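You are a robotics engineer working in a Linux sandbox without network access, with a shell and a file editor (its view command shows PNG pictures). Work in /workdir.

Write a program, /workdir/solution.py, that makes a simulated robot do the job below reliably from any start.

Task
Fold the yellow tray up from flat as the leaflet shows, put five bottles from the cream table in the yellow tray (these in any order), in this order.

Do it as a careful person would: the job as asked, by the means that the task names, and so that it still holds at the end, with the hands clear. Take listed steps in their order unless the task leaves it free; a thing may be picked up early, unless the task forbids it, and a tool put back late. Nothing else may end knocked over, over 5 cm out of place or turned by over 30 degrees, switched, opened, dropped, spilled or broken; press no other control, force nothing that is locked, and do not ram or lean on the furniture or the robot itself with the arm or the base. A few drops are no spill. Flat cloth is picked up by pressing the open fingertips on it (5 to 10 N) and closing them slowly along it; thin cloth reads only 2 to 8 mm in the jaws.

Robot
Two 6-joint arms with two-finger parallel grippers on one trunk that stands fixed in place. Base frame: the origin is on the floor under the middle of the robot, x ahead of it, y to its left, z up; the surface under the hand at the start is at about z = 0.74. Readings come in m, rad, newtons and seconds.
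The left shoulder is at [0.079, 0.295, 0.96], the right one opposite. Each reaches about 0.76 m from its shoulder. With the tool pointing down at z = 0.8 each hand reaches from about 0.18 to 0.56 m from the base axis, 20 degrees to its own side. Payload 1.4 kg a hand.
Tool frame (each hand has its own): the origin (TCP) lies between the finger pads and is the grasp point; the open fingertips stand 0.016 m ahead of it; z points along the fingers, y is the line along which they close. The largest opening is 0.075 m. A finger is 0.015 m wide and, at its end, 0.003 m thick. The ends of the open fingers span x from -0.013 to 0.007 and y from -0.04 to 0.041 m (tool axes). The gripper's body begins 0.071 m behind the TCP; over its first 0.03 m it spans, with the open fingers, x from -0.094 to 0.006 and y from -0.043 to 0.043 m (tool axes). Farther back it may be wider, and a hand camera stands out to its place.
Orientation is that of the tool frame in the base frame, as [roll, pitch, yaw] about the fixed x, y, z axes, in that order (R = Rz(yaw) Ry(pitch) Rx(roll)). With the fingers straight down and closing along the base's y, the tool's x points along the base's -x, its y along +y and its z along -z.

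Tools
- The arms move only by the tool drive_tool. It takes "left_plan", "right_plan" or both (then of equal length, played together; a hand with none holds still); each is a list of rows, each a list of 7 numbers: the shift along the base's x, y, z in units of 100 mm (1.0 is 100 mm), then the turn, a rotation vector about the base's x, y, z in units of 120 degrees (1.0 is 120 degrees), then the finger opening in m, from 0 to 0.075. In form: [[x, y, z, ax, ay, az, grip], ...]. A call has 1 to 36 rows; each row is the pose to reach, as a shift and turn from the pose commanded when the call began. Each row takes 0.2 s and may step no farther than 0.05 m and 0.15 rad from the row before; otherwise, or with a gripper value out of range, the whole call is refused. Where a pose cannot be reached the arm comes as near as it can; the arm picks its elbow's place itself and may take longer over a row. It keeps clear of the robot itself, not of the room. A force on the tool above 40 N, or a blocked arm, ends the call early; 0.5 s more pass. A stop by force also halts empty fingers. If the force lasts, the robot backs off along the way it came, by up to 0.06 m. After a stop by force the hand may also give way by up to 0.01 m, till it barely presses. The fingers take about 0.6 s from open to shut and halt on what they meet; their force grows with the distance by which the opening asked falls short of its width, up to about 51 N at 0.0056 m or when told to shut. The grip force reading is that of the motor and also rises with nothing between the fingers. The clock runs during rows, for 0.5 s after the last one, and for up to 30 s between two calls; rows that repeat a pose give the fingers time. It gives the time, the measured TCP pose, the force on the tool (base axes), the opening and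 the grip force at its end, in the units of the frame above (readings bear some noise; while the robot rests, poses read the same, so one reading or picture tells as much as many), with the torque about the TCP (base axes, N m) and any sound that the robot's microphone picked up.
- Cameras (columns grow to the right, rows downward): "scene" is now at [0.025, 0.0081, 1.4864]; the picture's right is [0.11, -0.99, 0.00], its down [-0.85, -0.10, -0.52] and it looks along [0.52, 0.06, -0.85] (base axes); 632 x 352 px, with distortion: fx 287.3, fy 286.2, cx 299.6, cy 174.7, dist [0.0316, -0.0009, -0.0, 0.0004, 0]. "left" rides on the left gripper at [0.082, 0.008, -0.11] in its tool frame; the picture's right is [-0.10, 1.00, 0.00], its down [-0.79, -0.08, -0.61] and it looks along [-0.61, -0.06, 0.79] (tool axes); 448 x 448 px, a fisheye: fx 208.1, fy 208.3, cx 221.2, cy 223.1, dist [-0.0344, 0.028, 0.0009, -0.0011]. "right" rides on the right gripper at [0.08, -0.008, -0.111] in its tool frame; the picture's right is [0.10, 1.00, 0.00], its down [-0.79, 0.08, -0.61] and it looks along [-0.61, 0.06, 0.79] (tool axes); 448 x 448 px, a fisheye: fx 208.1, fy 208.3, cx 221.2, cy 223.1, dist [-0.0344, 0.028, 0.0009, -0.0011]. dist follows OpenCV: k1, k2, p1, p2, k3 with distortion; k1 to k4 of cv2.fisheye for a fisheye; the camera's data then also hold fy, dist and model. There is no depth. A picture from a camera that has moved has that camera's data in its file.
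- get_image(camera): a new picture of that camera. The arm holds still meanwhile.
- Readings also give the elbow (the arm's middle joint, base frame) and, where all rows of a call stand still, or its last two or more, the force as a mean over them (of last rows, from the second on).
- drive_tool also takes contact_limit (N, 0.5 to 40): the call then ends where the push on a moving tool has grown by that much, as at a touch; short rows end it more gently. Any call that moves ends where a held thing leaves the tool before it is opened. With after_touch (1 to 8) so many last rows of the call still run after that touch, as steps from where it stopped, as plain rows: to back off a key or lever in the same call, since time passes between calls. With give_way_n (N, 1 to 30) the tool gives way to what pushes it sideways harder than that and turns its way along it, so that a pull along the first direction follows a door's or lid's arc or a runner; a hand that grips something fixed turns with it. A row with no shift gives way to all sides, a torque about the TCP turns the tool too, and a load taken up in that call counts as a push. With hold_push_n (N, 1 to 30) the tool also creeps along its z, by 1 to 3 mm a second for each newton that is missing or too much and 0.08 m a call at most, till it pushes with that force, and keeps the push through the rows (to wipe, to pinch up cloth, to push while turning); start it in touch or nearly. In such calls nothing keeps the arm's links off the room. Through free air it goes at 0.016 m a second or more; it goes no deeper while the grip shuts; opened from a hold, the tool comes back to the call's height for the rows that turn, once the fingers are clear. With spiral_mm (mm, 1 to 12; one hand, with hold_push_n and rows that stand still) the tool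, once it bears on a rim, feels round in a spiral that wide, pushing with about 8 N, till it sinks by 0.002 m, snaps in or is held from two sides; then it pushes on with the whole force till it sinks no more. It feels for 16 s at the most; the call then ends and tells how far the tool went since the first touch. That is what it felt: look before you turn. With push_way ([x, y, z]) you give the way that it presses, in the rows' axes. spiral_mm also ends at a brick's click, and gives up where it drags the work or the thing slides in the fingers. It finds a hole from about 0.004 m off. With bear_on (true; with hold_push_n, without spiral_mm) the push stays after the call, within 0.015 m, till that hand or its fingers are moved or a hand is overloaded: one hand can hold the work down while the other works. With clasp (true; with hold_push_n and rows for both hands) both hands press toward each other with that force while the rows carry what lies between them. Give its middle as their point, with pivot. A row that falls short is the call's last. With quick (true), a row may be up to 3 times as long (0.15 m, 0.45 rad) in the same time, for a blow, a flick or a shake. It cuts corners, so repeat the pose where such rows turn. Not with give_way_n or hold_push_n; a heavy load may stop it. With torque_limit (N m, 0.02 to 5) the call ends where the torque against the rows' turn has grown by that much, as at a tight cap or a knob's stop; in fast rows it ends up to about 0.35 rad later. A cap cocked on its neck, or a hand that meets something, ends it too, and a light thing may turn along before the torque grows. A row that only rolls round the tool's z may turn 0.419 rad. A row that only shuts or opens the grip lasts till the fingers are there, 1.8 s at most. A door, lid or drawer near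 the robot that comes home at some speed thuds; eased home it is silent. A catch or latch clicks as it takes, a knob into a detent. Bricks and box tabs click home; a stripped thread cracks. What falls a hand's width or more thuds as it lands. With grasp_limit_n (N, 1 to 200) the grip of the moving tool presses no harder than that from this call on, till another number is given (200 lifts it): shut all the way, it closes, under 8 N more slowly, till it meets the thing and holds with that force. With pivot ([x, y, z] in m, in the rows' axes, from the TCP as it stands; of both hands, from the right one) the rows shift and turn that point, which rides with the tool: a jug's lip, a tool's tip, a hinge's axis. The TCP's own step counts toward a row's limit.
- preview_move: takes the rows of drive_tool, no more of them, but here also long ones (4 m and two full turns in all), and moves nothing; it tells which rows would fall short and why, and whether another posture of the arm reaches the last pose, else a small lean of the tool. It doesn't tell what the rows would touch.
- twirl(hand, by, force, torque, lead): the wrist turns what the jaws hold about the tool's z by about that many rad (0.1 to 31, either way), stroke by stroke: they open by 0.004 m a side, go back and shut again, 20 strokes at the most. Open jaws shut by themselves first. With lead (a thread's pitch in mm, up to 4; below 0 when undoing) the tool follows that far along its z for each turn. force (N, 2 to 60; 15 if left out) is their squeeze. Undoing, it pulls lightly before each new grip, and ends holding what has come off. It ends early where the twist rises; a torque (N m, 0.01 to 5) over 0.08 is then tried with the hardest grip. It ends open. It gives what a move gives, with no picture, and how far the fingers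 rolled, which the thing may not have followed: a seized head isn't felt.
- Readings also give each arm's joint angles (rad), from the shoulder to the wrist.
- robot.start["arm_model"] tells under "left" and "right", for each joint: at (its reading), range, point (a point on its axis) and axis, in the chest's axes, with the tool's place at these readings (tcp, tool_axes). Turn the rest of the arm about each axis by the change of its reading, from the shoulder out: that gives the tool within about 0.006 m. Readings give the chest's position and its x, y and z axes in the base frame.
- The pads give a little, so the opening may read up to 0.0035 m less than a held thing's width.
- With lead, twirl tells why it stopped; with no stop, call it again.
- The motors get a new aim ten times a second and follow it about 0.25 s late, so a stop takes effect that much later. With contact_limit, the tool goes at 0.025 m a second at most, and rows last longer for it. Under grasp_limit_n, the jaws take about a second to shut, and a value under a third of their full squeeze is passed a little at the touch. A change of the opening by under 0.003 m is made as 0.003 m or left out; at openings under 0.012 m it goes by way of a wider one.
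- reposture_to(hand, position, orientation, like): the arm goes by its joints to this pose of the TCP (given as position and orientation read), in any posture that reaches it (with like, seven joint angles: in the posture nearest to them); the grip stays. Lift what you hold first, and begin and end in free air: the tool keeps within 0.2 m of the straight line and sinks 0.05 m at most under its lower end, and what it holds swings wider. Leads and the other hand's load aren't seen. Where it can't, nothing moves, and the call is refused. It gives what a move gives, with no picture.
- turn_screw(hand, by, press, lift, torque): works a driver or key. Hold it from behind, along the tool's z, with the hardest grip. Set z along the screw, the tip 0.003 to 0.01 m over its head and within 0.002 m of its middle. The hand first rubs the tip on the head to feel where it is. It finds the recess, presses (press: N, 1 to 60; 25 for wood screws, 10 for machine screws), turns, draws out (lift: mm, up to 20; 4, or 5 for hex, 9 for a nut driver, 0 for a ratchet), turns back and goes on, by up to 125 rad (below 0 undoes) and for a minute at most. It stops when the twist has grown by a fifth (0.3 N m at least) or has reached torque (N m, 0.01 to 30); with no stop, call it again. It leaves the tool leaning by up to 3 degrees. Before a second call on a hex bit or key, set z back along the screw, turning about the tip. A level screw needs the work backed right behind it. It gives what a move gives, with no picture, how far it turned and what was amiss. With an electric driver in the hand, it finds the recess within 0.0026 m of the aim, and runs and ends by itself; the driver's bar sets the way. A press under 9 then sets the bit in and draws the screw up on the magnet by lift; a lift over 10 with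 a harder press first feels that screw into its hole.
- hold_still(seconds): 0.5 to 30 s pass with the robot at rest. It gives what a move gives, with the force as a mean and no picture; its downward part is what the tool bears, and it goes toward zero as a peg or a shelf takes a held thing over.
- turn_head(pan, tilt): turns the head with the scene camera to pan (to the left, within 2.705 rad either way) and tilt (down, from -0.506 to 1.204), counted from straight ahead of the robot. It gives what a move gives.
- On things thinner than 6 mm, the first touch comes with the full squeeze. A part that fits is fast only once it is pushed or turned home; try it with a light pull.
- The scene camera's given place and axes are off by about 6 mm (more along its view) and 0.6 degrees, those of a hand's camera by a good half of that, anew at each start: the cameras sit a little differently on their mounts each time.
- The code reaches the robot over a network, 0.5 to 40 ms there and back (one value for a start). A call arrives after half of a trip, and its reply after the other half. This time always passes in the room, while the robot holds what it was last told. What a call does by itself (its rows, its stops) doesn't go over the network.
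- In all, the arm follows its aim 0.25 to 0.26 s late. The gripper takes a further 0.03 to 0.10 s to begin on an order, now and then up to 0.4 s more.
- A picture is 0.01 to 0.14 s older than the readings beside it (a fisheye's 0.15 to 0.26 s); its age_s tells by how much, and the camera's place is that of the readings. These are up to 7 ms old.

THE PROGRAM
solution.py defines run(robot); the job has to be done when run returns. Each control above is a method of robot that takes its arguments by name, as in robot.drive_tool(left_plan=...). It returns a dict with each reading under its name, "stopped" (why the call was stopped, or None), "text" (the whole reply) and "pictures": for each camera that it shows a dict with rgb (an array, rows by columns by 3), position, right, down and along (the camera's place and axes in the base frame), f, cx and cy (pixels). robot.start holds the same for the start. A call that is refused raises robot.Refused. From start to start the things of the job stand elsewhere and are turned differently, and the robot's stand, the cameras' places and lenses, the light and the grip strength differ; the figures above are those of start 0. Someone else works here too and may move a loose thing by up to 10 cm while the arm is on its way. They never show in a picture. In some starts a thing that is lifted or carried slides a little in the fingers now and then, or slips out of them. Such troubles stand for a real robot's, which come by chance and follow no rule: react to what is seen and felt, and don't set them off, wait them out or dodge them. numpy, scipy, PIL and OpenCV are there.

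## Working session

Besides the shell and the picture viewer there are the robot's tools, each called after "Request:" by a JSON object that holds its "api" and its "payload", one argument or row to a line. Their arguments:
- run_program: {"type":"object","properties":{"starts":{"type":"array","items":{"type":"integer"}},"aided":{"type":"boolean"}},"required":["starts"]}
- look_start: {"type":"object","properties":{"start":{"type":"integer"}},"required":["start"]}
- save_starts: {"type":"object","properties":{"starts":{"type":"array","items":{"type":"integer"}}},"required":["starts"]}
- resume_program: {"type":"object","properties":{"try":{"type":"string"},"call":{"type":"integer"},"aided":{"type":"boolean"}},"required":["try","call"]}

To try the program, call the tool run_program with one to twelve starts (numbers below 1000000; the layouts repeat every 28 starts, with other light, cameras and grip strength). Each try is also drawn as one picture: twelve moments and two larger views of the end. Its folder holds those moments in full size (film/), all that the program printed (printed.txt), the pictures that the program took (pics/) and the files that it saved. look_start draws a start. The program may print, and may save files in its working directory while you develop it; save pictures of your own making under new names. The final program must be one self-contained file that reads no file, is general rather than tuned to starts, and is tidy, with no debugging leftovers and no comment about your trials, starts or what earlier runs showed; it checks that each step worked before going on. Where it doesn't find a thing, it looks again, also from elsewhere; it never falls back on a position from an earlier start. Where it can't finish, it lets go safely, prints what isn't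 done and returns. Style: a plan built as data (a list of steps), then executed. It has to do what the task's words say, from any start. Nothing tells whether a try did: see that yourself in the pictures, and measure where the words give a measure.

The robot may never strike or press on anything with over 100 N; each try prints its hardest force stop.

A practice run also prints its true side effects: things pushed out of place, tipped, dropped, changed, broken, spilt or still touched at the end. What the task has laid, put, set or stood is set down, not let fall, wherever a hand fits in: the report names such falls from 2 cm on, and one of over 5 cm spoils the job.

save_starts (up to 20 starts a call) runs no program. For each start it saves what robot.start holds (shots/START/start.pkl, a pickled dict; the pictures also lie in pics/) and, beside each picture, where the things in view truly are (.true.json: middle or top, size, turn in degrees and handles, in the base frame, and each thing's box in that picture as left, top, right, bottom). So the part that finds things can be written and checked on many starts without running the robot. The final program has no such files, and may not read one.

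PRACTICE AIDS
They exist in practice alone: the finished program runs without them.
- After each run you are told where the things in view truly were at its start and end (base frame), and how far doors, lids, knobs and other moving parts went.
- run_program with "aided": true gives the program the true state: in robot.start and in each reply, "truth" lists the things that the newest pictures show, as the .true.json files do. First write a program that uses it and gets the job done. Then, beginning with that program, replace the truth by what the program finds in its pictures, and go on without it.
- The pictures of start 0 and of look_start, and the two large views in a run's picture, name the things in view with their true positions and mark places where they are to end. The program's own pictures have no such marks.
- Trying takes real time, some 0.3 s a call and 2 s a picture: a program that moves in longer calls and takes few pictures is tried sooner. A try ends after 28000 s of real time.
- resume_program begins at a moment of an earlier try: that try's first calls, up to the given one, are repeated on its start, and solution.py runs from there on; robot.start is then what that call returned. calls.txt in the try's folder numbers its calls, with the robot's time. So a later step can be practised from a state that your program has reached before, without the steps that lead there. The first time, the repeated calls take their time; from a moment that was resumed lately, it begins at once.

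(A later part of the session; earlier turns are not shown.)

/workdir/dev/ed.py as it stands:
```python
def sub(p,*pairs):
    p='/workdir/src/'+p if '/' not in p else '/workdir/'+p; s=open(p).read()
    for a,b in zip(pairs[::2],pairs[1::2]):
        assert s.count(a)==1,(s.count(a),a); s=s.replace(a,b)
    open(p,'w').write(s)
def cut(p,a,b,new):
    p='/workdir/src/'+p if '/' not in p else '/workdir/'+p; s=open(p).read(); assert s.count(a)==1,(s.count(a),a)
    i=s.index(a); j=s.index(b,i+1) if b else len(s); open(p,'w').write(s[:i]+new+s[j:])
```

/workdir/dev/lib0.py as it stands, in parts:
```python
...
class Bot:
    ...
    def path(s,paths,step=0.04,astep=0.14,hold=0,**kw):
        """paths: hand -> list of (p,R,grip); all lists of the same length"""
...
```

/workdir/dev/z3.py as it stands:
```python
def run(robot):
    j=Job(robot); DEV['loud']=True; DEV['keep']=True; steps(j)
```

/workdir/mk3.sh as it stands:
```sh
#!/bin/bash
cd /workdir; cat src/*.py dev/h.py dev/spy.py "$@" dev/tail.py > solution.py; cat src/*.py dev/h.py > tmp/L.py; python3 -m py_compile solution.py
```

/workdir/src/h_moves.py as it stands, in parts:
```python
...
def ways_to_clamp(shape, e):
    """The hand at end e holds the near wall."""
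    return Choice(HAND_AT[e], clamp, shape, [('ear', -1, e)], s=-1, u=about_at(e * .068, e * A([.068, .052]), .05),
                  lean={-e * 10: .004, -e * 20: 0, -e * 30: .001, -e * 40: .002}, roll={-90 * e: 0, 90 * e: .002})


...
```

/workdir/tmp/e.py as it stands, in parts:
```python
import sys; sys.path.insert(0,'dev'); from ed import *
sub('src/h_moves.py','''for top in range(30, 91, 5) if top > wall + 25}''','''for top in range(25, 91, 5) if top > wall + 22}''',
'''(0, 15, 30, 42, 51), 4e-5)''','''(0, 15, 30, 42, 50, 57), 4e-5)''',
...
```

```bash
cd /workdir && python3 - <<'P'
import sys; sys.path.insert(0,'dev')
from ed import *
sub('h_moves.py',"lean={-e * 10: .004,","lean={0: .007, -e * 10: .004,")
P
./mk3.sh dev/z3.py; cp -r src src_092
```

```text
(no output)
```

Request:
{"api": "run_program", "payload": {
  "starts": [20,23,27,54,28,30,31,34,36,37,38,39],
  "aided": true
}}

```text
start 20: the program ran to its end; ended at 1112 s after 362 calls; force stops 0; side effects: none; picture: runs/092_start20/film.png
truly, at the start (base frame, m): yellow tray middle [0.517, 0.173, 0.741], turned -84.0 degrees; bottle middle [0.402, -0.033, 0.778], turned -170.0 degrees; yellow tray inside top [0.521, 0.174, 0.743], turned -84.0 degrees; bottle middle [0.425, 0.432, 0.778], turned -124.0 degrees; bottle middle [0.728, 0.407, 0.778], turned 106.0 degrees; bottle middle [0.635, -0.069, 0.778], turned -105.0 degrees; bottle middle [0.489, 0.489, 0.778], turned 1.0 degrees; yellow tray left front ear middle [0.412, 0.304, 0.741], turned to 0.0 degrees (shut 90.0, open 0.0); yellow tray right front ear middle [0.44, 0.024, 0.741], turned to 0.0 degrees (shut 90.0, open 0.0); yellow tray front wall middle [0.425, 0.164, 0.741], turned to 0.0 degrees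 (shut 90.0, open 0.0); yellow tray left outer wall middle [0.504, 0.31, 0.741], turned to 0.0 degrees (shut 90.0, open 0.0); yellow tray left wall top middle [0.501, 0.337, 0.741], turned to 0.0 degrees (shut 90.0, open 0.0); yellow tray left inner wall middle [0.499, 0.364, 0.741], turned to 0.0 degrees (shut 90.0, open 0.0); yellow tray right wall top middle [0.534, 0.009, 0.741], turned to 0.0 degrees (shut 90.0, open 0.0); yellow tray right inner wall middle [0.536, -0.018, 0.741], turned to 0.0 degrees (shut 90.0, open 0.0); yellow tray right outer wall middle [0.531, 0.036, 0.741], turned to 0.0 degrees (shut 90.0, open 0.0)
truly, at the end (base frame, m): yellow tray middle [0.453, 0.097, 0.741], turned -108.0 degrees; bottle middle [0.408, 0.04, 0.781], turned -163.0 degrees; yellow tray inside top [0.457, 0.096, 0.743], turned -108.0 degrees; bottle middle [0.461, 0.028, 0.781], turned 142.0 degrees; bottle middle [0.45, 0.169, 0.781], turned 5.0 degrees; bottle middle [0.491, 0.155, 0.781], turned -116.0 degrees; bottle middle [0.454, 0.095, 0.781], turned 76.0 degrees; deer card middle [0.403, -0.302, 0.824], turned -90.0 degrees; fish card middle [0.465, -0.38, 0.824], turned -90.0 degrees; yellow tray front wall middle [0.388, 0.118, 0.766], turned to 90.6 degrees (shut 90.0, open 0.0); yellow tray left wall top middle [0.487, 0.202, 0.789], turned to 92.7 degrees (shut 90.0, open 0.0); yellow tray left inner wall middle [0.486, 0.199, 0.766], turned to 86.4 degrees (shut 90.0, open 0.0); yellow tray left outer wall middle [0.488, 0.206, 0.766], turned to 89.4 degrees (shut 90.0, open 0.0); yellow tray right wall top middle [0.42, -0.008, 0.79], turned to 89.9 degrees (shut 90.0, open 0.0); car card middle [0.521, -0.458, 0.824], turned -90.0 degrees; yellow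 tray right outer wall middle [0.419, -0.011, 0.766], turned to 89.4 degrees (shut 90.0, open 0.0)
truly, parts that move: yellow tray left front ear turns from 90 (shut) to 0 (open) degrees: 0 at the start, 0 to 131.3 on the way, 89.6 at the end; yellow tray right front ear turns from 90 (shut) to 0 (open) degrees: 0 at the start, 0 to 128.7 on the way, 89.6 at the end; yellow tray front wall turns from 90 (shut) to 0 (open) degrees: 0 at the start, 0 to 92 on the way, 90.6 at the end; yellow tray left outer wall turns from 90 (shut) to 0 (open) degrees: 0 at the start, -0.6 to 90.9 on the way, 89.4 at the end; yellow tray left wall top turns from 90 (shut) to 0 (open) degrees: 0 at the start, 0 to 99 on the way, 92.7 at the end; yellow tray left inner wall turns from 90 (shut) to 0 (open) degrees: 0 at the start, 0 to 109.9 on the way, 86.4 at the end; yellow tray right wall top turns from 90 (shut) to 0 (open) degrees: 0 at the start, 0 to 99.9 on the way, 89.9 at the end; yellow tray right inner wall turns from 90 (shut) to 0 (open) degrees: 0 at the start, 0 to 109.4 on the way, 89.2 at the end

start 23: the program ran to its end; ended at 1483 s after 713 calls; force stops 5, the hardest at 40 N; side effects: stall tray is still touched; stall tray back is still touched; picture: runs/092_start23/film.png
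truly, at the start (base frame, m): yellow tray middle [0.553, 0.248, 0.741], turned 63.0 degrees; bottle middle [0.458, 0.464, 0.778], turned -107.0 degrees; yellow tray inside top [0.549, 0.25, 0.743], turned 63.0 degrees; bottle middle [0.639, 0.47, 0.778], turned 113.0 degrees; bottle middle [0.531, 0.491, 0.778], turned 14.0 degrees; bottle middle [0.485, -0.09, 0.778], turned -147.0 degrees; bottle middle [0.682, 0.025, 0.778], turned -123.0 degrees; yellow tray back wall middle [0.469, 0.29, 0.741], turned to 0.0 degrees (shut 90.0, open 0.0); yellow tray left back ear middle [0.407, 0.164, 0.741], turned to 0.0 degrees (shut 90.0, open 0.0); yellow tray left inner wall middle [0.466, 0.077, 0.741], turned to 0.0 degrees (shut 90.0, open 0.0); yellow tray left wall top middle [0.478, 0.101, 0.741], turned to 0.0 degrees (shut 90.0, open 0.0); yellow tray left outer wall middle [0.491, 0.125, 0.741], turned to 0.0 degrees (shut 90.0, open 0.0); yellow tray right back ear middle [0.534, 0.415, 0.741], turned to 0.0 degrees (shut 90.0, open 0.0); yellow tray left front ear middle [0.571, 0.081, 0.741], turned to 0.0 degrees (shut 90.0, open 0.0); deer card middle [0.403, -0.302, 0.824], turned -90.0 degrees; yellow tray right outer wall middle [0.614, 0.371, 0.741], turned to 0.0 degrees (shut 90.0, open 0.0)
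truly, at the end (base frame, m): yellow tray middle [0.479, 0.125, 0.741], turned 72.0 degrees; yellow tray inside top [0.475, 0.126, 0.743], turned 72.0 degrees; bottle middle [0.552, -0.107, 0.778], turned 37.0 degrees; bottle middle [0.608, 0.136, 0.778], turned -49.0 degrees; bottle middle [0.682, 0.025, 0.778], turned -123.0 degrees; yellow tray right inner wall middle [0.517, 0.24, 0.795], turned to 73.9 degrees (shut 90.0, open 0.0); yellow tray back wall middle [0.414, 0.146, 0.766], turned to 90.3 degrees (shut 90.0, open 0.0); yellow tray right back ear middle [0.477, 0.242, 0.764], turned to 87.7 degrees (shut 90.0, open 0.0); yellow tray right wall top middle [0.524, 0.261, 0.783], turned to 33.0 degrees (shut 90.0, open 0.0); yellow tray left back ear middle [0.408, 0.031, 0.764], turned to 87.7 degrees (shut 90.0, open 0.0); yellow tray right outer wall middle [0.519, 0.247, 0.761], turned to 52.5 degrees (shut 90.0, open 0.0); yellow tray right front ear middle [0.554, 0.217, 0.769], turned to 88.3 degrees (shut 90.0, open 0.0); yellow tray left outer wall middle [0.438, -0.002, 0.755], turned to 35.1 degrees (shut 90.0, open 0.0); yellow tray left wall top middle [0.431, -0.023, 0.771], turned to 0.6 degrees (shut 90.0, open 0.0); yellow tray left front ear middle [0.485, 0.005, 0.769], turned to 85.3 degrees (shut 90.0, open 0.0); yellow tray left inner wall middle [0.424, -0.043, 0.787], turned to 0.6 degrees (shut 90.0, open 0.0)
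truly, parts that move: yellow tray back wall turns from 90 (shut) to 0 (open) degrees: 0 at the start, 0 to 92.1 on the way, 90.3 at the end; yellow tray left back ear turns from 90 (shut) to 0 (open) degrees: 0 at the start, 0 to 129.1 on the way, 87.7 at the end; yellow tray left inner wall turns from 90 (shut) to 0 (open) degrees: 0 at the start, 0 to 6.7 on the way, 0.6 at the end; yellow tray left wall top turns from 90 (shut) to 0 (open) degrees: 0 at the start, 0 to 7.7 on the way, 0.6 at the end; yellow tray left outer wall turns from 90 (shut) to 0 (open) degrees: 0 at the start, -0.1 to 38.9 on the way, 35.1 at the end; yellow tray right back ear turns from 90 (shut) to 0 (open) degrees: 0 at the start, 0 to 136.1 on the way, 87.7 at the end; yellow tray left front ear turns from 90 (shut) to 0 (open) degrees: 0 at the start, -0.1 to 131.3 on the way, 85.3 at the end; yellow tray right outer wall turns from 90 (shut) to 0 (open) degrees: 0 at the start, 0 to 91 on the way, 52.5 at the end

start 27: the program did not end by itself; ended at 261 s after 86 calls; force stops 0; side effects: none; picture: runs/092_start27/film.png
truly, at the start (base frame, m): yellow tray middle [0.521, 0.018, 0.741], turned -105.0 degrees; bottle middle [0.628, 0.292, 0.778], turned 83.0 degrees; yellow tray inside top [0.525, 0.017, 0.743], turned -105.0 degrees; bottle middle [0.452, 0.256, 0.778], turned -97.0 degrees; bottle middle [0.713, -0.188, 0.778], turned -88.0 degrees; bottle middle [0.476, -0.24, 0.778], turned 150.0 degrees; bottle middle [0.556, 0.323, 0.778], turned 9.0 degrees; yellow tray right front ear middle [0.397, -0.094, 0.741], turned to 0.0 degrees (shut 90.0, open 0.0); yellow tray left front ear middle [0.468, 0.178, 0.741], turned to 0.0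 degrees (shut 90.0, open 0.0); yellow tray right inner wall middle [0.473, -0.167, 0.741], turned to 0.0 degrees (shut 90.0, open 0.0); yellow tray right wall top middle [0.479, -0.141, 0.741], turned to 0.0 degrees (shut 90.0, open 0.0); yellow tray front wall middle [0.431, 0.042, 0.741], turned to 0.0 degrees (shut 90.0, open 0.0); yellow tray right outer wall middle [0.486, -0.115, 0.741], turned to 0.0 degrees (shut 90.0, open 0.0); yellow tray left outer wall middle [0.556, 0.152, 0.741], turned to 0.0 degrees (shut 90.0, open 0.0); yellow tray left wall top middle [0.563, 0.178, 0.741], turned to 0.0 degrees (shut 90.0, open 0.0); yellow tray left inner wall middle [0.569, 0.204, 0.741], turned to 0.0 degrees (shut 90.0, open 0.0)
truly, at the end (base frame, m): yellow tray middle [0.525, 0.024, 0.741], turned -104.0 degrees; bottle middle [0.669, 0.342, 0.778], turned 87.0 degrees; yellow tray inside top [0.529, 0.023, 0.743], turned -104.0 degrees; bottle middle [0.452, 0.256, 0.778], turned -97.0 degrees; bottle middle [0.713, -0.188, 0.778], turned -88.0 degrees; bottle middle [0.476, -0.24, 0.778], turned 150.0 degrees; bottle middle [0.556, 0.323, 0.778], turned 9.0 degrees; yellow tray left inner wall middle [0.571, 0.21, 0.742], turned to -0.0 degrees (shut 90.0, open 0.0); yellow tray left wall top middle [0.564, 0.184, 0.742], turned to -0.0 degrees (shut 90.0, open 0.0); yellow tray left back ear middle [0.648, 0.138, 0.742], turned to 0.0 degrees (shut 90.0, open 0.0); yellow tray left outer wall middle [0.558, 0.158, 0.742], turned to 0.2 degrees (shut 90.0, open 0.0); yellow tray left front ear middle [0.475, 0.181, 0.757], turned to 0.1 degrees (shut 90.0, open 0.0); deer card middle [0.453, -0.452, 0.824], turned -90.0 degrees; yellow tray right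 front ear middle [0.42, -0.089, 0.77], turned to 35.7 degrees (shut 90.0, open 0.0); tray leaflet middle [0.896, 0.096, 0.873], turned -79.0 degrees; yellow tray right inner wall middle [0.478, -0.162, 0.742], turned to -0.0 degrees (shut 90.0, open 0.0)
truly, parts that move: yellow tray right front ear turns from 90 (shut) to 0 (open) degrees: 0 at the start, 0 to 68 on the way, 35.7 at the end; yellow tray left front ear turns from 90 (shut) to 0 (open) degrees: 0 at the start, 0 to 0.1 on the way, 0.1 at the end; yellow tray right inner wall turns from 90 (shut) to 0 (open) degrees: 0 at the start, 0 to 0 on the way, -0 at the end; yellow tray right wall top turns from 90 (shut) to 0 (open) degrees: 0 at the start, 0 to 0 on the way, -0 at the end; yellow tray front wall turns from 90 (shut) to 0 (open) degrees: 0 at the start, 0 to 78 on the way, 41.2 at the end; yellow tray right outer wall turns from 90 (shut) to 0 (open) degrees: 0 at the start, 0 to 0.2 on the way, 0.2 at the end; yellow tray left outer wall turns from 90 (shut) to 0 (open) degrees: 0 at the start, 0 to 0.2 on the way, 0.2 at the end; yellow tray left wall top turns from 90 (shut) to 0 (open) degrees: 0 at the start, 0 to 0 on the way, -0 at the end

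start 54: the program did not end by itself; ended at 99 s after 36 calls; force stops 0; side effects: none; picture: runs/092_start54/film.png
truly, at the start (base frame, m): yellow tray middle [0.526, 0.186, 0.741], turned -80.0 degrees; bottle middle [0.513, 0.472, 0.778], turned -10.0 degrees; yellow tray inside top [0.53, 0.187, 0.743], turned -80.0 degrees; bottle middle [0.67, 0.447, 0.778], turned 94.0 degrees; bottle middle [0.405, 0.431, 0.778], turned -60.0 degrees; bottle middle [0.663, -0.014, 0.778], turned -76.0 degrees; bottle middle [0.438, -0.074, 0.778], turned -150.0 degrees; yellow tray right front ear middle [0.459, 0.032, 0.741], turned to 0.0 degrees (shut 90.0, open 0.0); yellow tray front wall middle [0.434, 0.17, 0.741], turned to 0.0 degrees (shut 90.0, open 0.0); yellow tray left front ear middle [0.412, 0.309, 0.741], turned to 0.0 degrees (shut 90.0, open 0.0); yellow tray right outer wall middle [0.549, 0.051, 0.741], turned to 0.0 degrees (shut 90.0, open 0.0); yellow tray right wall top middle [0.554, 0.024, 0.741], turned to 0.0 degrees (shut 90.0, open 0.0); yellow tray right inner wall middle [0.559, -0.003, 0.741], turned to 0.0 degrees (shut 90.0, open 0.0); yellow tray left outer wall middle [0.503, 0.322, 0.741], turned to 0.0 degrees (shut 90.0, open 0.0); yellow tray left wall top middle [0.498, 0.349, 0.741], turned to 0.0 degrees (shut 90.0, open 0.0); deer card middle [0.403, -0.302, 0.824], turned -90.0 degrees
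truly, at the end (base frame, m): yellow tray middle [0.526, 0.186, 0.741], turned -80.0 degrees; bottle middle [0.513, 0.472, 0.778], turned -10.0 degrees; yellow tray inside top [0.53, 0.187, 0.743], turned -80.0 degrees; bottle middle [0.67, 0.447, 0.778], turned 94.0 degrees; bottle middle [0.405, 0.431, 0.778], turned -60.0 degrees; bottle middle [0.663, -0.014, 0.778], turned -76.0 degrees; bottle middle [0.438, -0.074, 0.778], turned -150.0 degrees; deer card middle [0.403, -0.302, 0.824], turned -90.0 degrees; fish card middle [0.465, -0.38, 0.824], turned -90.0 degrees; yellow tray left front ear middle [0.412, 0.309, 0.741], turned to 0.0 degrees (shut 90.0, open 0.0); yellow tray front wall middle [0.434, 0.17, 0.741], turned to 0.0 degrees (shut 90.0, open 0.0); yellow tray left outer wall middle [0.503, 0.322, 0.741], turned to 0.0 degrees (shut 90.0, open 0.0); yellow tray left wall top middle [0.498, 0.349, 0.741], turned to 0.0 degrees (shut 90.0, open 0.0); yellow tray left inner wall middle [0.494, 0.375, 0.741], turned to 0.0 degrees (shut 90.0, open 0.0); car card middle [0.521, -0.458, 0.824], turned -90.0 degrees; yellow tray right front ear middle [0.459, 0.032, 0.741], turned to 0.0 degrees (shut 90.0, open 0.0)
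truly, parts that move: yellow tray right front ear turns from 90 (shut) to 0 (open) degrees: 0 at the start, 0 to 0 on the way, 0 at the end; yellow tray front wall turns from 90 (shut) to 0 (open) degrees: 0 at the start, 0 to 0 on the way, 0 at the end; yellow tray left front ear turns from 90 (shut) to 0 (open) degrees: 0 at the start, 0 to 0 on the way, 0 at the end; yellow tray right outer wall turns from 90 (shut) to 0 (open) degrees: 0 at the start, 0 to 0 on the way, 0 at the end; yellow tray right wall top turns from 90 (shut) to 0 (open) degrees: 0 at the start, 0 to 0 on the way, 0 at the end; yellow tray right inner wall turns from 90 (shut) to 0 (open) degrees: 0 at the start, 0 to 0 on the way, 0 at the end; yellow tray left outer wall turns from 90 (shut) to 0 (open) degrees: 0 at the start, 0 to 0 on the way, 0 at the end; yellow tray left wall top turns from 90 (shut) to 0 (open) degrees: 0 at the start, 0 to 0 on the way, 0 at the end

start 28: the program did not end by itself; ended at 722 s after 289 calls; force stops 1, the hardest at 40 N; side effects: none; picture: runs/092_start28/film.png
truly, at the start (base frame, m): yellow tray middle [0.451, 0.109, 0.741], turned 118.0 degrees; bottle middle [0.394, 0.347, 0.778], turned -95.0 degrees; yellow tray inside top [0.448, 0.107, 0.743], turned 118.0 degrees; bottle middle [0.499, -0.203, 0.778], turned -56.0 degrees; bottle middle [0.438, 0.415, 0.778], turned -27.0 degrees; bottle middle [0.379, -0.2, 0.778], turned 156.0 degrees; yellow tray back wall middle [0.369, 0.065, 0.741], turned to 0.0 degrees (shut 90.0, open 0.0); yellow tray right back ear middle [0.305, 0.19, 0.741], turned to 0.0 degrees (shut 90.0, open 0.0); yellow tray left back ear middle [0.436, -0.058, 0.741], turned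 to 0.0 degrees (shut 90.0, open 0.0); yellow tray right wall top middle [0.374, 0.255, 0.741], turned to 0.0 degrees (shut 90.0, open 0.0); yellow tray right outer wall middle [0.387, 0.23, 0.741], turned to 0.0 degrees (shut 90.0, open 0.0); yellow tray right inner wall middle [0.362, 0.278, 0.741], turned to 0.0 degrees (shut 90.0, open 0.0); yellow tray left outer wall middle [0.516, -0.013, 0.741], turned to 0.0 degrees (shut 90.0, open 0.0); yellow tray right front ear middle [0.467, 0.276, 0.741], turned to 0.0 degrees (shut 90.0, open 0.0); yellow tray left wall top middle [0.529, -0.037, 0.741], turned to 0.0 degrees (shut 90.0, open 0.0); yellow tray left inner wall middle [0.541, -0.061, 0.741], turned to 0.0 degrees (shut 90.0, open 0.0)
truly, at the end (base frame, m): yellow tray middle [0.446, 0.107, 0.741], turned 74.0 degrees; bottle middle [0.346, 0.394, 0.778], turned -74.0 degrees; yellow tray inside top [0.443, 0.109, 0.743], turned 74.0 degrees; bottle middle [0.499, -0.203, 0.778], turned -56.0 degrees; bottle middle [0.438, 0.415, 0.778], turned -27.0 degrees; bottle middle [0.624, 0.343, 0.778], turned 54.0 degrees; bottle middle [0.379, -0.2, 0.778], turned 156.0 degrees; yellow tray left wall top middle [0.415, 0.002, 0.79], turned to 90.5 degrees (shut 90.0, open 0.0); yellow tray left inner wall middle [0.416, 0.005, 0.766], turned to 88.7 degrees (shut 90.0, open 0.0); yellow tray left outer wall middle [0.414, -0.002, 0.766], turned to 89.4 degrees (shut 90.0, open 0.0); yellow tray back wall middle [0.38, 0.127, 0.766], turned to 90.8 degrees (shut 90.0, open 0.0); yellow tray front wall middle [0.513, 0.088, 0.766], turned to 89.4 degrees (shut 90.0, open 0.0); yellow tray right wall top middle [0.477, 0.213, 0.789], turned to 92.0 degrees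 (shut 90.0, open 0.0); yellow tray right inner wall middle [0.476, 0.21, 0.766], turned to 87.1 degrees (shut 90.0, open 0.0); yellow tray right outer wall middle [0.478, 0.216, 0.766], turned to 89.4 degrees (shut 90.0, open 0.0); tray leaflet middle [0.767, 0.007, 0.873], turned -76.0 degrees
truly, parts that move: yellow tray back wall turns from 90 (shut) to 0 (open) degrees: 0 at the start, -0.1 to 91.9 on the way, 90.8 at the end; yellow tray right back ear turns from 90 (shut) to 0 (open) degrees: 0 at the start, 0 to 132.9 on the way, 89.6 at the end; yellow tray left back ear turns from 90 (shut) to 0 (open) degrees: 0 at the start, 0 to 126.6 on the way, 89.6 at the end; yellow tray right wall top turns from 90 (shut) to 0 (open) degrees: 0 at the start, 0 to 98.8 on the way, 92 at the end; yellow tray right outer wall turns from 90 (shut) to 0 (open) degrees: 0 at the start, 0 to 90.8 on the way, 89.4 at the end; yellow tray right inner wall turns from 90 (shut) to 0 (open) degrees: 0 at the start, 0 to 107.8 on the way, 87.1 at the end; yellow tray left outer wall turns from 90 (shut) to 0 (open) degrees: 0 at the start, 0 to 90.6 on the way, 89.4 at the end; yellow tray right front ear turns from 90 (shut) to 0 (open) degrees: 0 at the start, -1.7 to 131.1 on the way, 89.6 at the end

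start 30: the program did not end by itself; ended at 254 s after 79 calls; force stops 0; side effects: none; picture: runs/092_start30/film.png
truly, at the start (base frame, m): yellow tray middle [0.448, 0.092, 0.741], turned -79.0 degrees; bottle middle [0.519, 0.413, 0.778], turned -22.0 degrees; yellow tray inside top [0.452, 0.093, 0.743], turned -79.0 degrees; bottle middle [0.644, -0.218, 0.778], turned -98.0 degrees; bottle middle [0.516, 0.345, 0.778], turned 105.0 degrees; bottle middle [0.453, 0.393, 0.778], turned -107.0 degrees; bottle middle [0.498, -0.182, 0.778], turned 164.0 degrees; yellow tray right front ear middle [0.384, -0.063, 0.741], turned to 0.0 degrees (shut 90.0, open 0.0); yellow tray left front ear middle [0.331, 0.213, 0.741], turned to 0.0 degrees (shut 90.0, open 0.0); yellow tray left wall top middle [0.417, 0.254, 0.741], turned to 0.0 degrees (shut 90.0, open 0.0); yellow tray left outer wall middle [0.422, 0.227, 0.741], turned to 0.0 degrees (shut 90.0, open 0.0); yellow tray left inner wall middle [0.412, 0.281, 0.741], turned to 0.0 degrees (shut 90.0, open 0.0); yellow tray front wall middle [0.357, 0.075, 0.741], turned to 0.0 degrees (shut 90.0, open 0.0); yellow tray right outer wall middle [0.474, -0.043, 0.741], turned to 0.0 degrees (shut 90.0, open 0.0); yellow tray right wall top middle [0.479, -0.07, 0.741], turned to 0.0 degrees (shut 90.0, open 0.0); yellow tray right inner wall middle [0.484, -0.096, 0.741], turned to 0.0 degrees (shut 90.0, open 0.0)
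truly, at the end (base frame, m): yellow tray middle [0.448, 0.095, 0.741], turned -79.0 degrees; bottle middle [0.615, 0.21, 0.778], turned -107.0 degrees; yellow tray inside top [0.451, 0.095, 0.743], turned -79.0 degrees; bottle middle [0.644, -0.218, 0.778], turned -98.0 degrees; bottle middle [0.516, 0.345, 0.778], turned 105.0 degrees; bottle middle [0.519, 0.413, 0.778], turned -22.0 degrees; bottle middle [0.498, -0.182, 0.778], turned 164.0 degrees; yellow tray left back ear middle [0.512, 0.25, 0.742], turned to 0.0 degrees (shut 90.0, open 0.0); yellow tray back wall middle [0.539, 0.112, 0.741], turned to -0.0 degrees (shut 90.0, open 0.0); yellow tray left outer wall middle [0.422, 0.23, 0.742], turned to 0.1 degrees (shut 90.0, open 0.0); yellow tray left wall top middle [0.417, 0.257, 0.742], turned to -0.0 degrees (shut 90.0, open 0.0); yellow tray left inner wall middle [0.412, 0.283, 0.742], turned to -0.0 degrees (shut 90.0, open 0.0); yellow tray right back ear middle [0.564, -0.026, 0.742], turned to 0.0 degrees (shut 90.0, open 0.0); deer card middle [0.403, -0.402, 0.824], turned -90.0 degrees; yellow tray left front ear middle [0.339, 0.217, 0.759], turned to 0.0 degrees (shut 90.0, open 0.0); tray leaflet middle [0.796, -0.015, 0.873], turned -88.0 degrees
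truly, parts that move: yellow tray right front ear turns from 90 (shut) to 0 (open) degrees: 0 at the start, 0 to 68.2 on the way, 38.3 at the end; yellow tray left front ear turns from 90 (shut) to 0 (open) degrees: 0 at the start, 0 to 0 on the way, 0 at the end; yellow tray left wall top turns from 90 (shut) to 0 (open) degrees: 0 at the start, 0 to 0 on the way, -0 at the end; yellow tray left outer wall turns from 90 (shut) to 0 (open) degrees: 0 at the start, 0 to 0.1 on the way, 0.1 at the end; yellow tray left inner wall turns from 90 (shut) to 0 (open) degrees: 0 at the start, 0 to 0 on the way, -0 at the end; yellow tray front wall turns from 90 (shut) to 0 (open) degrees: 0 at the start, 0 to 91.8 on the way, 48.6 at the end; yellow tray right outer wall turns from 90 (shut) to 0 (open) degrees: 0 at the start, 0 to 0 on the way, 0 at the end; yellow tray right wall top turns from 90 (shut) to 0 (open) degrees: 0 at the start, 0 to 0 on the way, -0 at the end

start 31: the program ran to its end; ended at 1008 s after 360 calls; force stops 0; side effects: none; picture: runs/092_start31/film.png
truly, at the start (base frame, m): yellow tray middle [0.413, 0.193, 0.741], turned -114.0 degrees; bottle middle [0.409, 0.437, 0.778], turned -12.0 degrees; yellow tray inside top [0.417, 0.191, 0.743], turned -114.0 degrees; bottle middle [0.373, -0.139, 0.778], turned -179.0 degrees; bottle middle [0.324, 0.456, 0.778], turned -77.0 degrees; bottle middle [0.432, -0.091, 0.778], turned -85.0 degrees; bottle middle [0.511, 0.502, 0.778], turned 123.0 degrees; yellow tray right inner wall middle [0.336, 0.017, 0.741], turned to 0.0 degrees (shut 90.0, open 0.0); yellow tray right wall top middle [0.347, 0.042, 0.741], turned to 0.0 degrees (shut 90.0, open 0.0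); yellow tray left front ear middle [0.386, 0.358, 0.741], turned to 0.0 degrees (shut 90.0, open 0.0); yellow tray right front ear middle [0.273, 0.101, 0.741], turned to 0.0 degrees (shut 90.0, open 0.0); yellow tray front wall middle [0.328, 0.23, 0.741], turned to 0.0 degrees (shut 90.0, open 0.0); yellow tray right outer wall middle [0.358, 0.067, 0.741], turned to 0.0 degrees (shut 90.0, open 0.0); yellow tray right back ear middle [0.441, 0.027, 0.741], turned to 0.0 degrees (shut 90.0, open 0.0); yellow tray left outer wall middle [0.469, 0.318, 0.741], turned to 0.0 degrees (shut 90.0, open 0.0); yellow tray left wall top middle [0.48, 0.343, 0.741], turned to 0.0 degrees (shut 90.0, open 0.0)
truly, at the end (base frame, m): yellow tray middle [0.412, 0.103, 0.741], turned -84.0 degrees; bottle middle [0.381, 0.167, 0.781], turned -163.0 degrees; yellow tray inside top [0.416, 0.103, 0.743], turned -84.0 degrees; bottle middle [0.43, 0.171, 0.781], turned -61.0 degrees; bottle middle [0.41, 0.093, 0.781], turned 159.0 degrees; bottle middle [0.391, 0.034, 0.781], turned -119.0 degrees; bottle middle [0.444, 0.041, 0.781], turned 124.0 degrees; deer card middle [0.303, -0.302, 0.824], turned -90.0 degrees; fish card middle [0.365, -0.38, 0.824], turned -90.0 degrees; yellow tray left wall top middle [0.4, 0.212, 0.789], turned to 92.1 degrees (shut 90.0, open 0.0); yellow tray left outer wall middle [0.4, 0.215, 0.766], turned to 89.4 degrees (shut 90.0, open 0.0); yellow tray left inner wall middle [0.4, 0.208, 0.766], turned to 87.1 degrees (shut 90.0, open 0.0); car card middle [0.421, -0.458, 0.824], turned -90.0 degrees; yellow tray front wall middle [0.344, 0.095, 0.766], turned to 90.6 degrees (shut 90.0, open 0.0); yellow tray back wall middle [0.481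, 0.11, 0.766], turned to 89.4 degrees (shut 90.0, open 0.0); yellow tray right wall top middle [0.424, -0.007, 0.789], turned to 91.7 degrees (shut 90.0, open 0.0)
truly, parts that move: yellow tray right inner wall turns from 90 (shut) to 0 (open) degrees: 0 at the start, 0 to 109.6 on the way, 87.4 at the end; yellow tray right wall top turns from 90 (shut) to 0 (open) degrees: 0 at the start, 0 to 99.5 on the way, 91.7 at the end; yellow tray left front ear turns from 90 (shut) to 0 (open) degrees: 0 at the start, 0 to 133.6 on the way, 89.6 at the end; yellow tray right front ear turns from 90 (shut) to 0 (open) degrees: 0 at the start, 0 to 132.9 on the way, 89.6 at the end; yellow tray front wall turns from 90 (shut) to 0 (open) degrees: 0 at the start, -0.1 to 91.7 on the way, 90.6 at the end; yellow tray right outer wall turns from 90 (shut) to 0 (open) degrees: 0 at the start, 0 to 90.6 on the way, 89.4 at the end; yellow tray right back ear turns from 90 (shut) to 0 (open) degrees: 0 at the start, -1 to 136.3 on the way, 89.6 at the end; yellow tray left outer wall turns from 90 (shut) to 0 (open) degrees: 0 at the start, 0 to 90.7 on the way, 89.4 at the end

start 34: the program did not end by itself; ended at 209 s after 64 calls; force stops 0; side effects: none; picture: runs/092_start34/film.png
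truly, at the start (base frame, m): yellow tray middle [0.488, 0.134, 0.741], turned -117.0 degrees; bottle middle [0.361, -0.213, 0.778], turned -160.0 degrees; yellow tray inside top [0.492, 0.132, 0.743], turned -117.0 degrees; bottle middle [0.48, 0.374, 0.778], turned -34.0 degrees; bottle middle [0.594, 0.368, 0.778], turned 66.0 degrees; bottle middle [0.475, -0.176, 0.778], turned -88.0 degrees; bottle middle [0.364, 0.353, 0.778], turned -69.0 degrees; yellow tray right front ear middle [0.342, 0.051, 0.741], turned to 0.0 degrees (shut 90.0, open 0.0); yellow tray left front ear middle [0.47, 0.301, 0.741], turned to 0.0 degrees (shut 90.0, open 0.0); yellow tray right inner wall middle [0.401, -0.037, 0.741], turned to 0.0 degrees (shut 90.0, open 0.0); yellow tray right wall top middle [0.413, -0.013, 0.741], turned to 0.0 degrees (shut 90.0, open 0.0); yellow tray right outer wall middle [0.425, 0.012, 0.741], turned to 0.0 degrees (shut 90.0, open 0.0); yellow tray front wall middle [0.405, 0.177, 0.741], turned to 0.0 degrees (shut 90.0, open 0.0); yellow tray left outer wall middle [0.551, 0.257, 0.741], turned to 0.0 degrees (shut 90.0, open 0.0); yellow tray left wall top middle [0.563, 0.281, 0.741], turned to 0.0 degrees (shut 90.0, open 0.0); yellow tray left inner wall middle [0.575, 0.305, 0.741], turned to 0.0 degrees (shut 90.0, open 0.0)
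truly, at the end (base frame, m): yellow tray middle [0.491, 0.139, 0.741], turned -117.0 degrees; bottle middle [0.361, -0.213, 0.778], turned -160.0 degrees; yellow tray inside top [0.494, 0.138, 0.743], turned -117.0 degrees; bottle middle [0.48, 0.374, 0.778], turned -34.0 degrees; bottle middle [0.594, 0.368, 0.778], turned 66.0 degrees; bottle middle [0.475, -0.176, 0.778], turned -88.0 degrees; bottle middle [0.364, 0.353, 0.778], turned -69.0 degrees; deer card middle [0.353, -0.402, 0.824], turned -90.0 degrees; yellow tray front wall middle [0.414, 0.179, 0.758], turned to 42.8 degrees (shut 90.0, open 0.0); fish card middle [0.415, -0.48, 0.824], turned -90.0 degrees; yellow tray left front ear middle [0.479, 0.304, 0.757], turned to 0.0 degrees (shut 90.0, open 0.0); yellow tray right front ear middle [0.364, 0.053, 0.77], turned to 36.9 degrees (shut 90.0, open 0.0); yellow tray right inner wall middle [0.403, -0.031, 0.742], turned to -0.0 degrees (shut 90.0, open 0.0); yellow tray left outer wall middle [0.554, 0.262, 0.742], turned to 0.0 degrees (shut 90.0, open 0.0); yellow tray right outer wall middle [0.428, 0.017, 0.742], turned to 0.2 degrees (shut 90.0, open 0.0); yellow tray left wall top middle [0.566, 0.286, 0.742], turned to -0.0 degrees (shut 90.0, open 0.0)
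truly, parts that move: yellow tray right front ear turns from 90 (shut) to 0 (open) degrees: 0 at the start, 0 to 68.5 on the way, 36.9 at the end; yellow tray left front ear turns from 90 (shut) to 0 (open) degrees: 0 at the start, 0 to 0 on the way, 0 at the end; yellow tray right inner wall turns from 90 (shut) to 0 (open) degrees: 0 at the start, 0 to 0 on the way, -0 at the end; yellow tray right wall top turns from 90 (shut) to 0 (open) degrees: 0 at the start, 0 to 0 on the way, -0 at the end; yellow tray right outer wall turns from 90 (shut) to 0 (open) degrees: 0 at the start, 0 to 0.2 on the way, 0.2 at the end; yellow tray front wall turns from 90 (shut) to 0 (open) degrees: 0 at the start, 0 to 81.3 on the way, 42.8 at the end; yellow tray left outer wall turns from 90 (shut) to 0 (open) degrees: 0 at the start, 0 to 0 on the way, 0 at the end; yellow tray left wall top turns from 90 (shut) to 0 (open) degrees: 0 at the start, 0 to 0 on the way, -0 at the end

start 36: the program ran to its end; ended at 1062 s after 372 calls; force stops 0; side effects: none; picture: runs/092_start36/film.png
truly, at the start (base frame, m): yellow tray middle [0.455, 0.029, 0.741], turned -93.0 degrees; bottle middle [0.65, -0.265, 0.778], turned -87.0 degrees; yellow tray inside top [0.459, 0.029, 0.743], turned -93.0 degrees; bottle middle [0.616, 0.346, 0.778], turned 80.0 degrees; bottle middle [0.407, 0.274, 0.778], turned -116.0 degrees; bottle middle [0.499, 0.352, 0.778], turned 4.0 degrees; bottle middle [0.428, -0.22, 0.778], turned -163.0 degrees; yellow tray right front ear middle [0.356, -0.107, 0.741], turned to 0.0 degrees (shut 90.0, open 0.0); yellow tray front wall middle [0.362, 0.034, 0.741], turned to 0.0 degrees (shut 90.0, open 0.0); yellow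 tray right outer wall middle [0.448, -0.108, 0.741], turned to 0.0 degrees (shut 90.0, open 0.0); yellow tray right wall top middle [0.447, -0.136, 0.741], turned to 0.0 degrees (shut 90.0, open 0.0); yellow tray right inner wall middle [0.445, -0.163, 0.741], turned to 0.0 degrees (shut 90.0, open 0.0); yellow tray left front ear middle [0.37, 0.174, 0.741], turned to 0.0 degrees (shut 90.0, open 0.0); yellow tray right back ear middle [0.54, -0.116, 0.741], turned to 0.0 degrees (shut 90.0, open 0.0); yellow tray left outer wall middle [0.462, 0.166, 0.741], turned to 0.0 degrees (shut 90.0, open 0.0); yellow tray left wall top middle [0.463, 0.194, 0.741], turned to 0.0 degrees (shut 90.0, open 0.0)
truly, at the end (base frame, m): yellow tray middle [0.453, 0.018, 0.741], turned -106.0 degrees; bottle middle [0.453, 0.015, 0.781], turned -137.0 degrees; yellow tray inside top [0.457, 0.016, 0.743], turned -106.0 degrees; bottle middle [0.407, -0.036, 0.781], turned -173.0 degrees; bottle middle [0.443, 0.081, 0.781], turned -19.0 degrees; bottle middle [0.492, 0.07, 0.781], turned 60.0 degrees; bottle middle [0.461, -0.053, 0.781], turned -106.0 degrees; deer card middle [0.403, -0.452, 0.824], turned -90.0 degrees; yellow tray right wall top middle [0.423, -0.089, 0.79], turned to 89.8 degrees (shut 90.0, open 0.0); yellow tray right outer wall middle [0.422, -0.092, 0.766], turned to 89.4 degrees (shut 90.0, open 0.0); yellow tray right inner wall middle [0.424, -0.085, 0.766], turned to 89.3 degrees (shut 90.0, open 0.0); yellow tray left wall top middle [0.484, 0.124, 0.789], turned to 91.6 degrees (shut 90.0, open 0.0); yellow tray left outer wall middle [0.484, 0.127, 0.766], turned to 89.4 degrees (shut 90.0, open 0.0); yellow tray left inner wall middle [0.482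, 0.12, 0.766], turned to 87.5 degrees (shut 90.0, open 0.0); yellow tray front wall middle [0.387, 0.036, 0.766], turned to 90.6 degrees (shut 90.0, open 0.0); fish card middle [0.465, -0.53, 0.824], turned -90.0 degrees
truly, parts that move: yellow tray right front ear turns from 90 (shut) to 0 (open) degrees: 0 at the start, 0 to 128.2 on the way, 89.6 at the end; yellow tray front wall turns from 90 (shut) to 0 (open) degrees: 0 at the start, 0 to 91.7 on the way, 90.6 at the end; yellow tray right outer wall turns from 90 (shut) to 0 (open) degrees: 0 at the start, 0 to 90.6 on the way, 89.4 at the end; yellow tray right wall top turns from 90 (shut) to 0 (open) degrees: 0 at the start, 0 to 99.8 on the way, 89.8 at the end; yellow tray right inner wall turns from 90 (shut) to 0 (open) degrees: 0 at the start, 0 to 111.3 on the way, 89.3 at the end; yellow tray left front ear turns from 90 (shut) to 0 (open) degrees: 0 at the start, 0 to 133.1 on the way, 89.6 at the end; yellow tray right back ear turns from 90 (shut) to 0 (open) degrees: 0 at the start, -1 to 131.9 on the way, 89.6 at the end; yellow tray left outer wall turns from 90 (shut) to 0 (open) degrees: 0 at the start, 0 to 90.8 on the way, 89.4 at the end

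start 37: the program ran to its end; ended at 971 s after 348 calls; force stops 0; side effects: none; picture: runs/092_start37/film.png
truly, at the start (base frame, m): yellow tray middle [0.536, 0.055, 0.741], turned -67.0 degrees; bottle middle [0.419, 0.28, 0.778], turned -86.0 degrees; yellow tray inside top [0.539, 0.056, 0.743], turned -67.0 degrees; bottle middle [0.669, -0.165, 0.778], turned -109.0 degrees; bottle middle [0.612, 0.3, 0.778], turned 98.0 degrees; bottle middle [0.501, -0.253, 0.778], turned -158.0 degrees; bottle middle [0.513, 0.314, 0.778], turned -30.0 degrees; yellow tray left front ear middle [0.396, 0.148, 0.741], turned to 0.0 degrees (shut 90.0, open 0.0); yellow tray left inner wall middle [0.461, 0.231, 0.741], turned to 0.0 degrees (shut 90.0, open 0.0); yellow tray left wall top middle [0.471, 0.207, 0.741], turned to 0.0 degrees (shut 90.0, open 0.0); yellow tray left outer wall middle [0.482, 0.181, 0.741], turned to 0.0 degrees (shut 90.0, open 0.0); yellow tray front wall middle [0.45, 0.018, 0.741], turned to 0.0 degrees (shut 90.0, open 0.0); yellow tray right front ear middle [0.506, -0.11, 0.741], turned to 0.0 degrees (shut 90.0, open 0.0); yellow tray left back ear middle [0.565, 0.22, 0.741], turned to 0.0 degrees (shut 90.0, open 0.0); yellow tray right outer wall middle [0.589, -0.072, 0.741], turned to 0.0 degrees (shut 90.0, open 0.0); yellow tray back wall middle [0.621, 0.091, 0.741], turned to 0.0 degrees (shut 90.0, open 0.0)
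truly, at the end (base frame, m): yellow tray middle [0.453, 0.051, 0.741], turned -107.0 degrees; bottle middle [0.444, 0.119, 0.781], turned -84.0 degrees; yellow tray inside top [0.457, 0.049, 0.743], turned -107.0 degrees; bottle middle [0.452, -0.019, 0.781], turned -36.0 degrees; bottle middle [0.492, 0.102, 0.781], turned 101.0 degrees; bottle middle [0.41, -0.005, 0.781], turned 179.0 degrees; bottle middle [0.453, 0.048, 0.781], turned -153.0 degrees; deer card middle [0.403, -0.452, 0.824], turned -90.0 degrees; yellow tray left wall top middle [0.485, 0.156, 0.789], turned to 91.2 degrees (shut 90.0, open 0.0); yellow tray right wall top middle [0.421, -0.055, 0.79], turned to 89.3 degrees (shut 90.0, open 0.0); yellow tray front wall middle [0.387, 0.071, 0.766], turned to 90.6 degrees (shut 90.0, open 0.0); yellow tray left outer wall middle [0.486, 0.159, 0.766], turned to 89.4 degrees (shut 90.0, open 0.0); yellow tray left inner wall middle [0.484, 0.152, 0.766], turned to 88.0 degrees (shut 90.0, open 0.0); yellow tray right outer wall middle [0.42, -0.058, 0.766], turned to 89.4 degrees (shut 90.0, open 0.0); yellow tray right inner wall middle [0.422, -0.051, 0.766], turned to 89.8 degrees (shut 90.0, open 0.0); fish card middle [0.465, -0.53, 0.824], turned -90.0 degrees
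truly, parts that move: yellow tray left front ear turns from 90 (shut) to 0 (open) degrees: 0 at the start, 0 to 136.3 on the way, 89.6 at the end; yellow tray left inner wall turns from 90 (shut) to 0 (open) degrees: 0 at the start, 0 to 108.4 on the way, 88 at the end; yellow tray left wall top turns from 90 (shut) to 0 (open) degrees: 0 at the start, 0 to 99.6 on the way, 91.2 at the end; yellow tray left outer wall turns from 90 (shut) to 0 (open) degrees: 0 at the start, 0 to 91 on the way, 89.4 at the end; yellow tray front wall turns from 90 (shut) to 0 (open) degrees: 0 at the start, 0 to 91.6 on the way, 90.6 at the end; yellow tray right front ear turns from 90 (shut) to 0 (open) degrees: 0 at the start, 0 to 129.6 on the way, 89.6 at the end; yellow tray left back ear turns from 90 (shut) to 0 (open) degrees: 0 at the start, -0.4 to 137.1 on the way, 89.6 at the end; yellow tray right outer wall turns from 90 (shut) to 0 (open) degrees: 0 at the start, 0 to 90.6 on the way, 89.4 at the end

start 38: the program ran to its end; ended at 910 s after 342 calls; force stops 0; side effects: none; picture: runs/092_start38/film.png
truly, at the start (base frame, m): yellow tray middle [0.441, 0.21, 0.741], turned 109.0 degrees; bottle middle [0.527, -0.14, 0.778], turned -98.0 degrees; yellow tray inside top [0.437, 0.209, 0.743], turned 109.0 degrees; bottle middle [0.382, 0.499, 0.778], turned -111.0 degrees; bottle middle [0.428, -0.133, 0.778], turned -155.0 degrees; bottle middle [0.463, 0.511, 0.778], turned 26.0 degrees; bottle middle [0.637, 0.4, 0.778], turned 91.0 degrees; deer card middle [0.353, -0.302, 0.824], turned -90.0 degrees; fish card middle [0.415, -0.38, 0.824], turned -90.0 degrees; car card middle [0.471, -0.458, 0.824], turned -90.0 degrees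; yellow tray right back ear middle [0.307, 0.312, 0.741], turned to 0.0 degrees (shut 90.0, open 0.0); yellow tray right outer wall middle [0.395, 0.34, 0.741], turned to 0.0 degrees (shut 90.0, open 0.0); yellow tray right wall top middle [0.386, 0.365, 0.741], turned to 0.0 degrees (shut 90.0, open 0.0); yellow tray right inner wall middle [0.377, 0.391, 0.741], turned to 0.0 degrees (shut 90.0, open 0.0); yellow tray back wall middle [0.353, 0.179, 0.741], turned to 0.0 degrees (shut 90.0, open 0.0); yellow tray right front ear middle [0.481, 0.373, 0.741], turned to 0.0 degrees (shut 90.0, open 0.0)
truly, at the end (base frame, m): yellow tray middle [0.413, 0.124, 0.741], turned 71.0 degrees; bottle middle [0.409, 0.195, 0.781], turned -141.0 degrees; yellow tray inside top [0.409, 0.125, 0.743], turned 71.0 degrees; bottle middle [0.368, 0.072, 0.781], turned 160.0 degrees; bottle middle [0.408, 0.12, 0.781], turned 15.0 degrees; bottle middle [0.422, 0.05, 0.781], turned -157.0 degrees; bottle middle [0.455, 0.174, 0.781], turned 41.0 degrees; deer card middle [0.353, -0.302, 0.824], turned -90.0 degrees; fish card middle [0.415, -0.38, 0.824], turned -90.0 degrees; yellow tray back wall middle [0.348, 0.147, 0.766], turned to 90.6 degrees (shut 90.0, open 0.0); yellow tray right wall top middle [0.45, 0.228, 0.789], turned to 91.3 degrees (shut 90.0, open 0.0); yellow tray right inner wall middle [0.448, 0.224, 0.766], turned to 87.8 degrees (shut 90.0, open 0.0); yellow tray right outer wall middle [0.451, 0.231, 0.766], turned to 89.4 degrees (shut 90.0, open 0.0); car card middle [0.471, -0.458, 0.824], turned -90.0 degrees; yellow tray left wall top middle [0.377, 0.02, 0.79], turned to 90.3 degrees (shut 90.0, open 0.0); yellow tray front wall middle [0.478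, 0.101, 0.766], turned to 89.4 degrees (shut 90.0, open 0.0)
truly, parts that move: yellow tray right back ear turns from 90 (shut) to 0 (open) degrees: 0 at the start, 0 to 131.6 on the way, 89.6 at the end; yellow tray right outer wall turns from 90 (shut) to 0 (open) degrees: 0 at the start, -0.1 to 91 on the way, 89.4 at the end; yellow tray right wall top turns from 90 (shut) to 0 (open) degrees: 0 at the start, 0 to 98.8 on the way, 91.3 at the end; yellow tray right inner wall turns from 90 (shut) to 0 (open) degrees: 0 at the start, 0 to 110.7 on the way, 87.8 at the end; yellow tray back wall turns from 90 (shut) to 0 (open) degrees: 0 at the start, 0 to 92.2 on the way, 90.6 at the end; yellow tray right front ear turns from 90 (shut) to 0 (open) degrees: 0 at the start, -1.6 to 136 on the way, 89.6 at the end; yellow tray front wall turns from 90 (shut) to 0 (open) degrees: 0 at the start, 0 to 138.1 on the way, 89.4 at the end; yellow tray left back ear turns from 90 (shut) to 0 (open) degrees: 0 at the start, 0 to 124.9 on the way, 89.6 at the end

start 39: the program ran to its end; ended at 928 s after 347 calls; force stops 0; side effects: none; picture: runs/092_start39/film.png
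truly, at the start (base frame, m): yellow tray middle [0.445, 0.022, 0.741], turned 73.0 degrees; bottle middle [0.482, 0.411, 0.778], turned 124.0 degrees; yellow tray inside top [0.441, 0.023, 0.743], turned 73.0 degrees; bottle middle [0.339, 0.297, 0.778], turned -64.0 degrees; bottle middle [0.403, -0.212, 0.778], turned -179.0 degrees; bottle middle [0.594, -0.218, 0.778], turned -86.0 degrees; bottle middle [0.414, 0.366, 0.778], turned 17.0 degrees; yellow tray left back ear middle [0.317, -0.087, 0.741], turned to 0.0 degrees (shut 90.0, open 0.0); yellow tray right back ear middle [0.397, 0.183, 0.742], turned to 0.0 degrees (shut 90.0, open 0.0); yellow tray back wall middle [0.356, 0.048, 0.741], turned to 0.0 degrees (shut 90.0, open 0.0); yellow tray left outer wall middle [0.406, -0.11, 0.741], turned to -0.0 degrees (shut 90.0, open 0.0); yellow tray left wall top middle [0.398, -0.136, 0.741], turned to 0.0 degrees (shut 90.0, open 0.0); yellow tray left inner wall middle [0.39, -0.162, 0.741], turned to 0.0 degrees (shut 90.0, open 0.0); yellow tray right inner wall middle [0.5, 0.206, 0.742], turned to 0.0 degrees (shut 90.0, open 0.0); yellow tray right wall top middle [0.492, 0.18, 0.742], turned to 0.0 degrees (shut 90.0, open 0.0); yellow tray right outer wall middle [0.484, 0.154, 0.742], turned to 0.0 degrees (shut 90.0, open 0.0)
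truly, at the end (base frame, m): yellow tray middle [0.422, 0.022, 0.741], turned 84.0 degrees; bottle middle [0.44, -0.046, 0.781], turned 136.0 degrees; yellow tray inside top [0.418, 0.022, 0.743], turned 84.0 degrees; bottle middle [0.406, 0.087, 0.781], turned -51.0 degrees; bottle middle [0.39, -0.045, 0.781], turned 2.0 degrees; bottle middle [0.454, 0.079, 0.781], turned 139.0 degrees; bottle middle [0.422, 0.023, 0.781], turned -80.0 degrees; deer card middle [0.353, -0.402, 0.824], turned -90.0 degrees; yellow tray right wall top middle [0.433, 0.132, 0.789], turned to 91.6 degrees (shut 90.0, open 0.0); yellow tray left wall top middle [0.411, -0.088, 0.79], turned to 88.7 degrees (shut 90.0, open 0.0); yellow tray right outer wall middle [0.433, 0.135, 0.766], turned to 89.4 degrees (shut 90.0, open 0.0); fish card middle [0.415, -0.48, 0.824], turned -90.0 degrees; yellow tray right inner wall middle [0.432, 0.128, 0.766], turned to 87.6 degrees (shut 90.0, open 0.0); yellow tray left outer wall middle [0.411, -0.091, 0.766], turned to 89.4 degrees (shut 90.0, open 0.0); yellow tray left inner wall middle [0.412, -0.084, 0.766], turned to 90.5 degrees (shut 90.0, open 0.0); yellow tray back wall middle [0.354, 0.029, 0.766], turned to 90.6 degrees (shut 90.0, open 0.0)
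truly, parts that move: yellow tray left back ear turns from 90 (shut) to 0 (open) degrees: 0 at the start, 0 to 98 on the way, 89.6 at the end; yellow tray right back ear turns from 90 (shut) to 0 (open) degrees: 0 at the start, 0 to 132.7 on the way, 89.6 at the end; yellow tray back wall turns from 90 (shut) to 0 (open) degrees: 0 at the start, 0 to 92.1 on the way, 90.6 at the end; yellow tray left outer wall turns from 90 (shut) to 0 (open) degrees: -0 at the start, -0 to 90.6 on the way, 89.4 at the end; yellow tray left wall top turns from 90 (shut) to 0 (open) degrees: 0 at the start, 0 to 100 on the way, 88.7 at the end; yellow tray left inner wall turns from 90 (shut) to 0 (open) degrees: 0 at the start, 0 to 112.2 on the way, 90.5 at the end; yellow tray right inner wall turns from 90 (shut) to 0 (open) degrees: 0 at the start, 0 to 107.5 on the way, 87.6 at the end; yellow tray right wall top turns from 90 (shut) to 0 (open) degrees: 0 at the start, 0 to 99.5 on the way, 91.6 at the end
```

```bash
cd /workdir; for s in 27 54 28 30 34; do echo "== $s"; ls runs/092_start$s | grep -v "^x_" | tr '\n' ' '; tail -c 600 runs/092_start$s/printed.txt; tail -2 runs/092_start$s/calls.txt | cut -c1-200; done; free -m; dmesg 2>/dev/null | tail -20 | cut -c1-220
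```

```text
== 27
calls.txt ck_0.pkl ck_1.pkl film film.png pics printed.txt solution.py 85 257.3 s drive_tool
86 260.7 s drive_tool
== 54
calls.txt ck_0.pkl film film.png pics printed.txt solution.py 35 98.5 s get_image
36 98.6 s get_image
== 28
calls.txt ck_0.pkl ck_1.pkl ck_10.pkl ck_11.pkl ck_12.pkl ck_13.pkl ck_2.pkl ck_3.pkl ck_4.pkl ck_5.pkl ck_6.pkl ck_7.pkl ck_8.pkl ck_9.pkl film film.png pics printed.txt solution.py 288 720.7 s drive_tool
289 722.0 s drive_tool
== 30
calls.txt ck_0.pkl ck_1.pkl film film.png pics printed.txt solution.py 78 250.7 s drive_tool
79 253.7 s drive_tool
== 34
calls.txt ck_0.pkl ck_1.pkl film film.png pics printed.txt solution.py 63 209.0 s get_image
64 209.1 s get_image
               total        used        free      shared  buff/cache   available
Mem:            3984         351        2949          13         915        3632
Swap:              0           0           0
```

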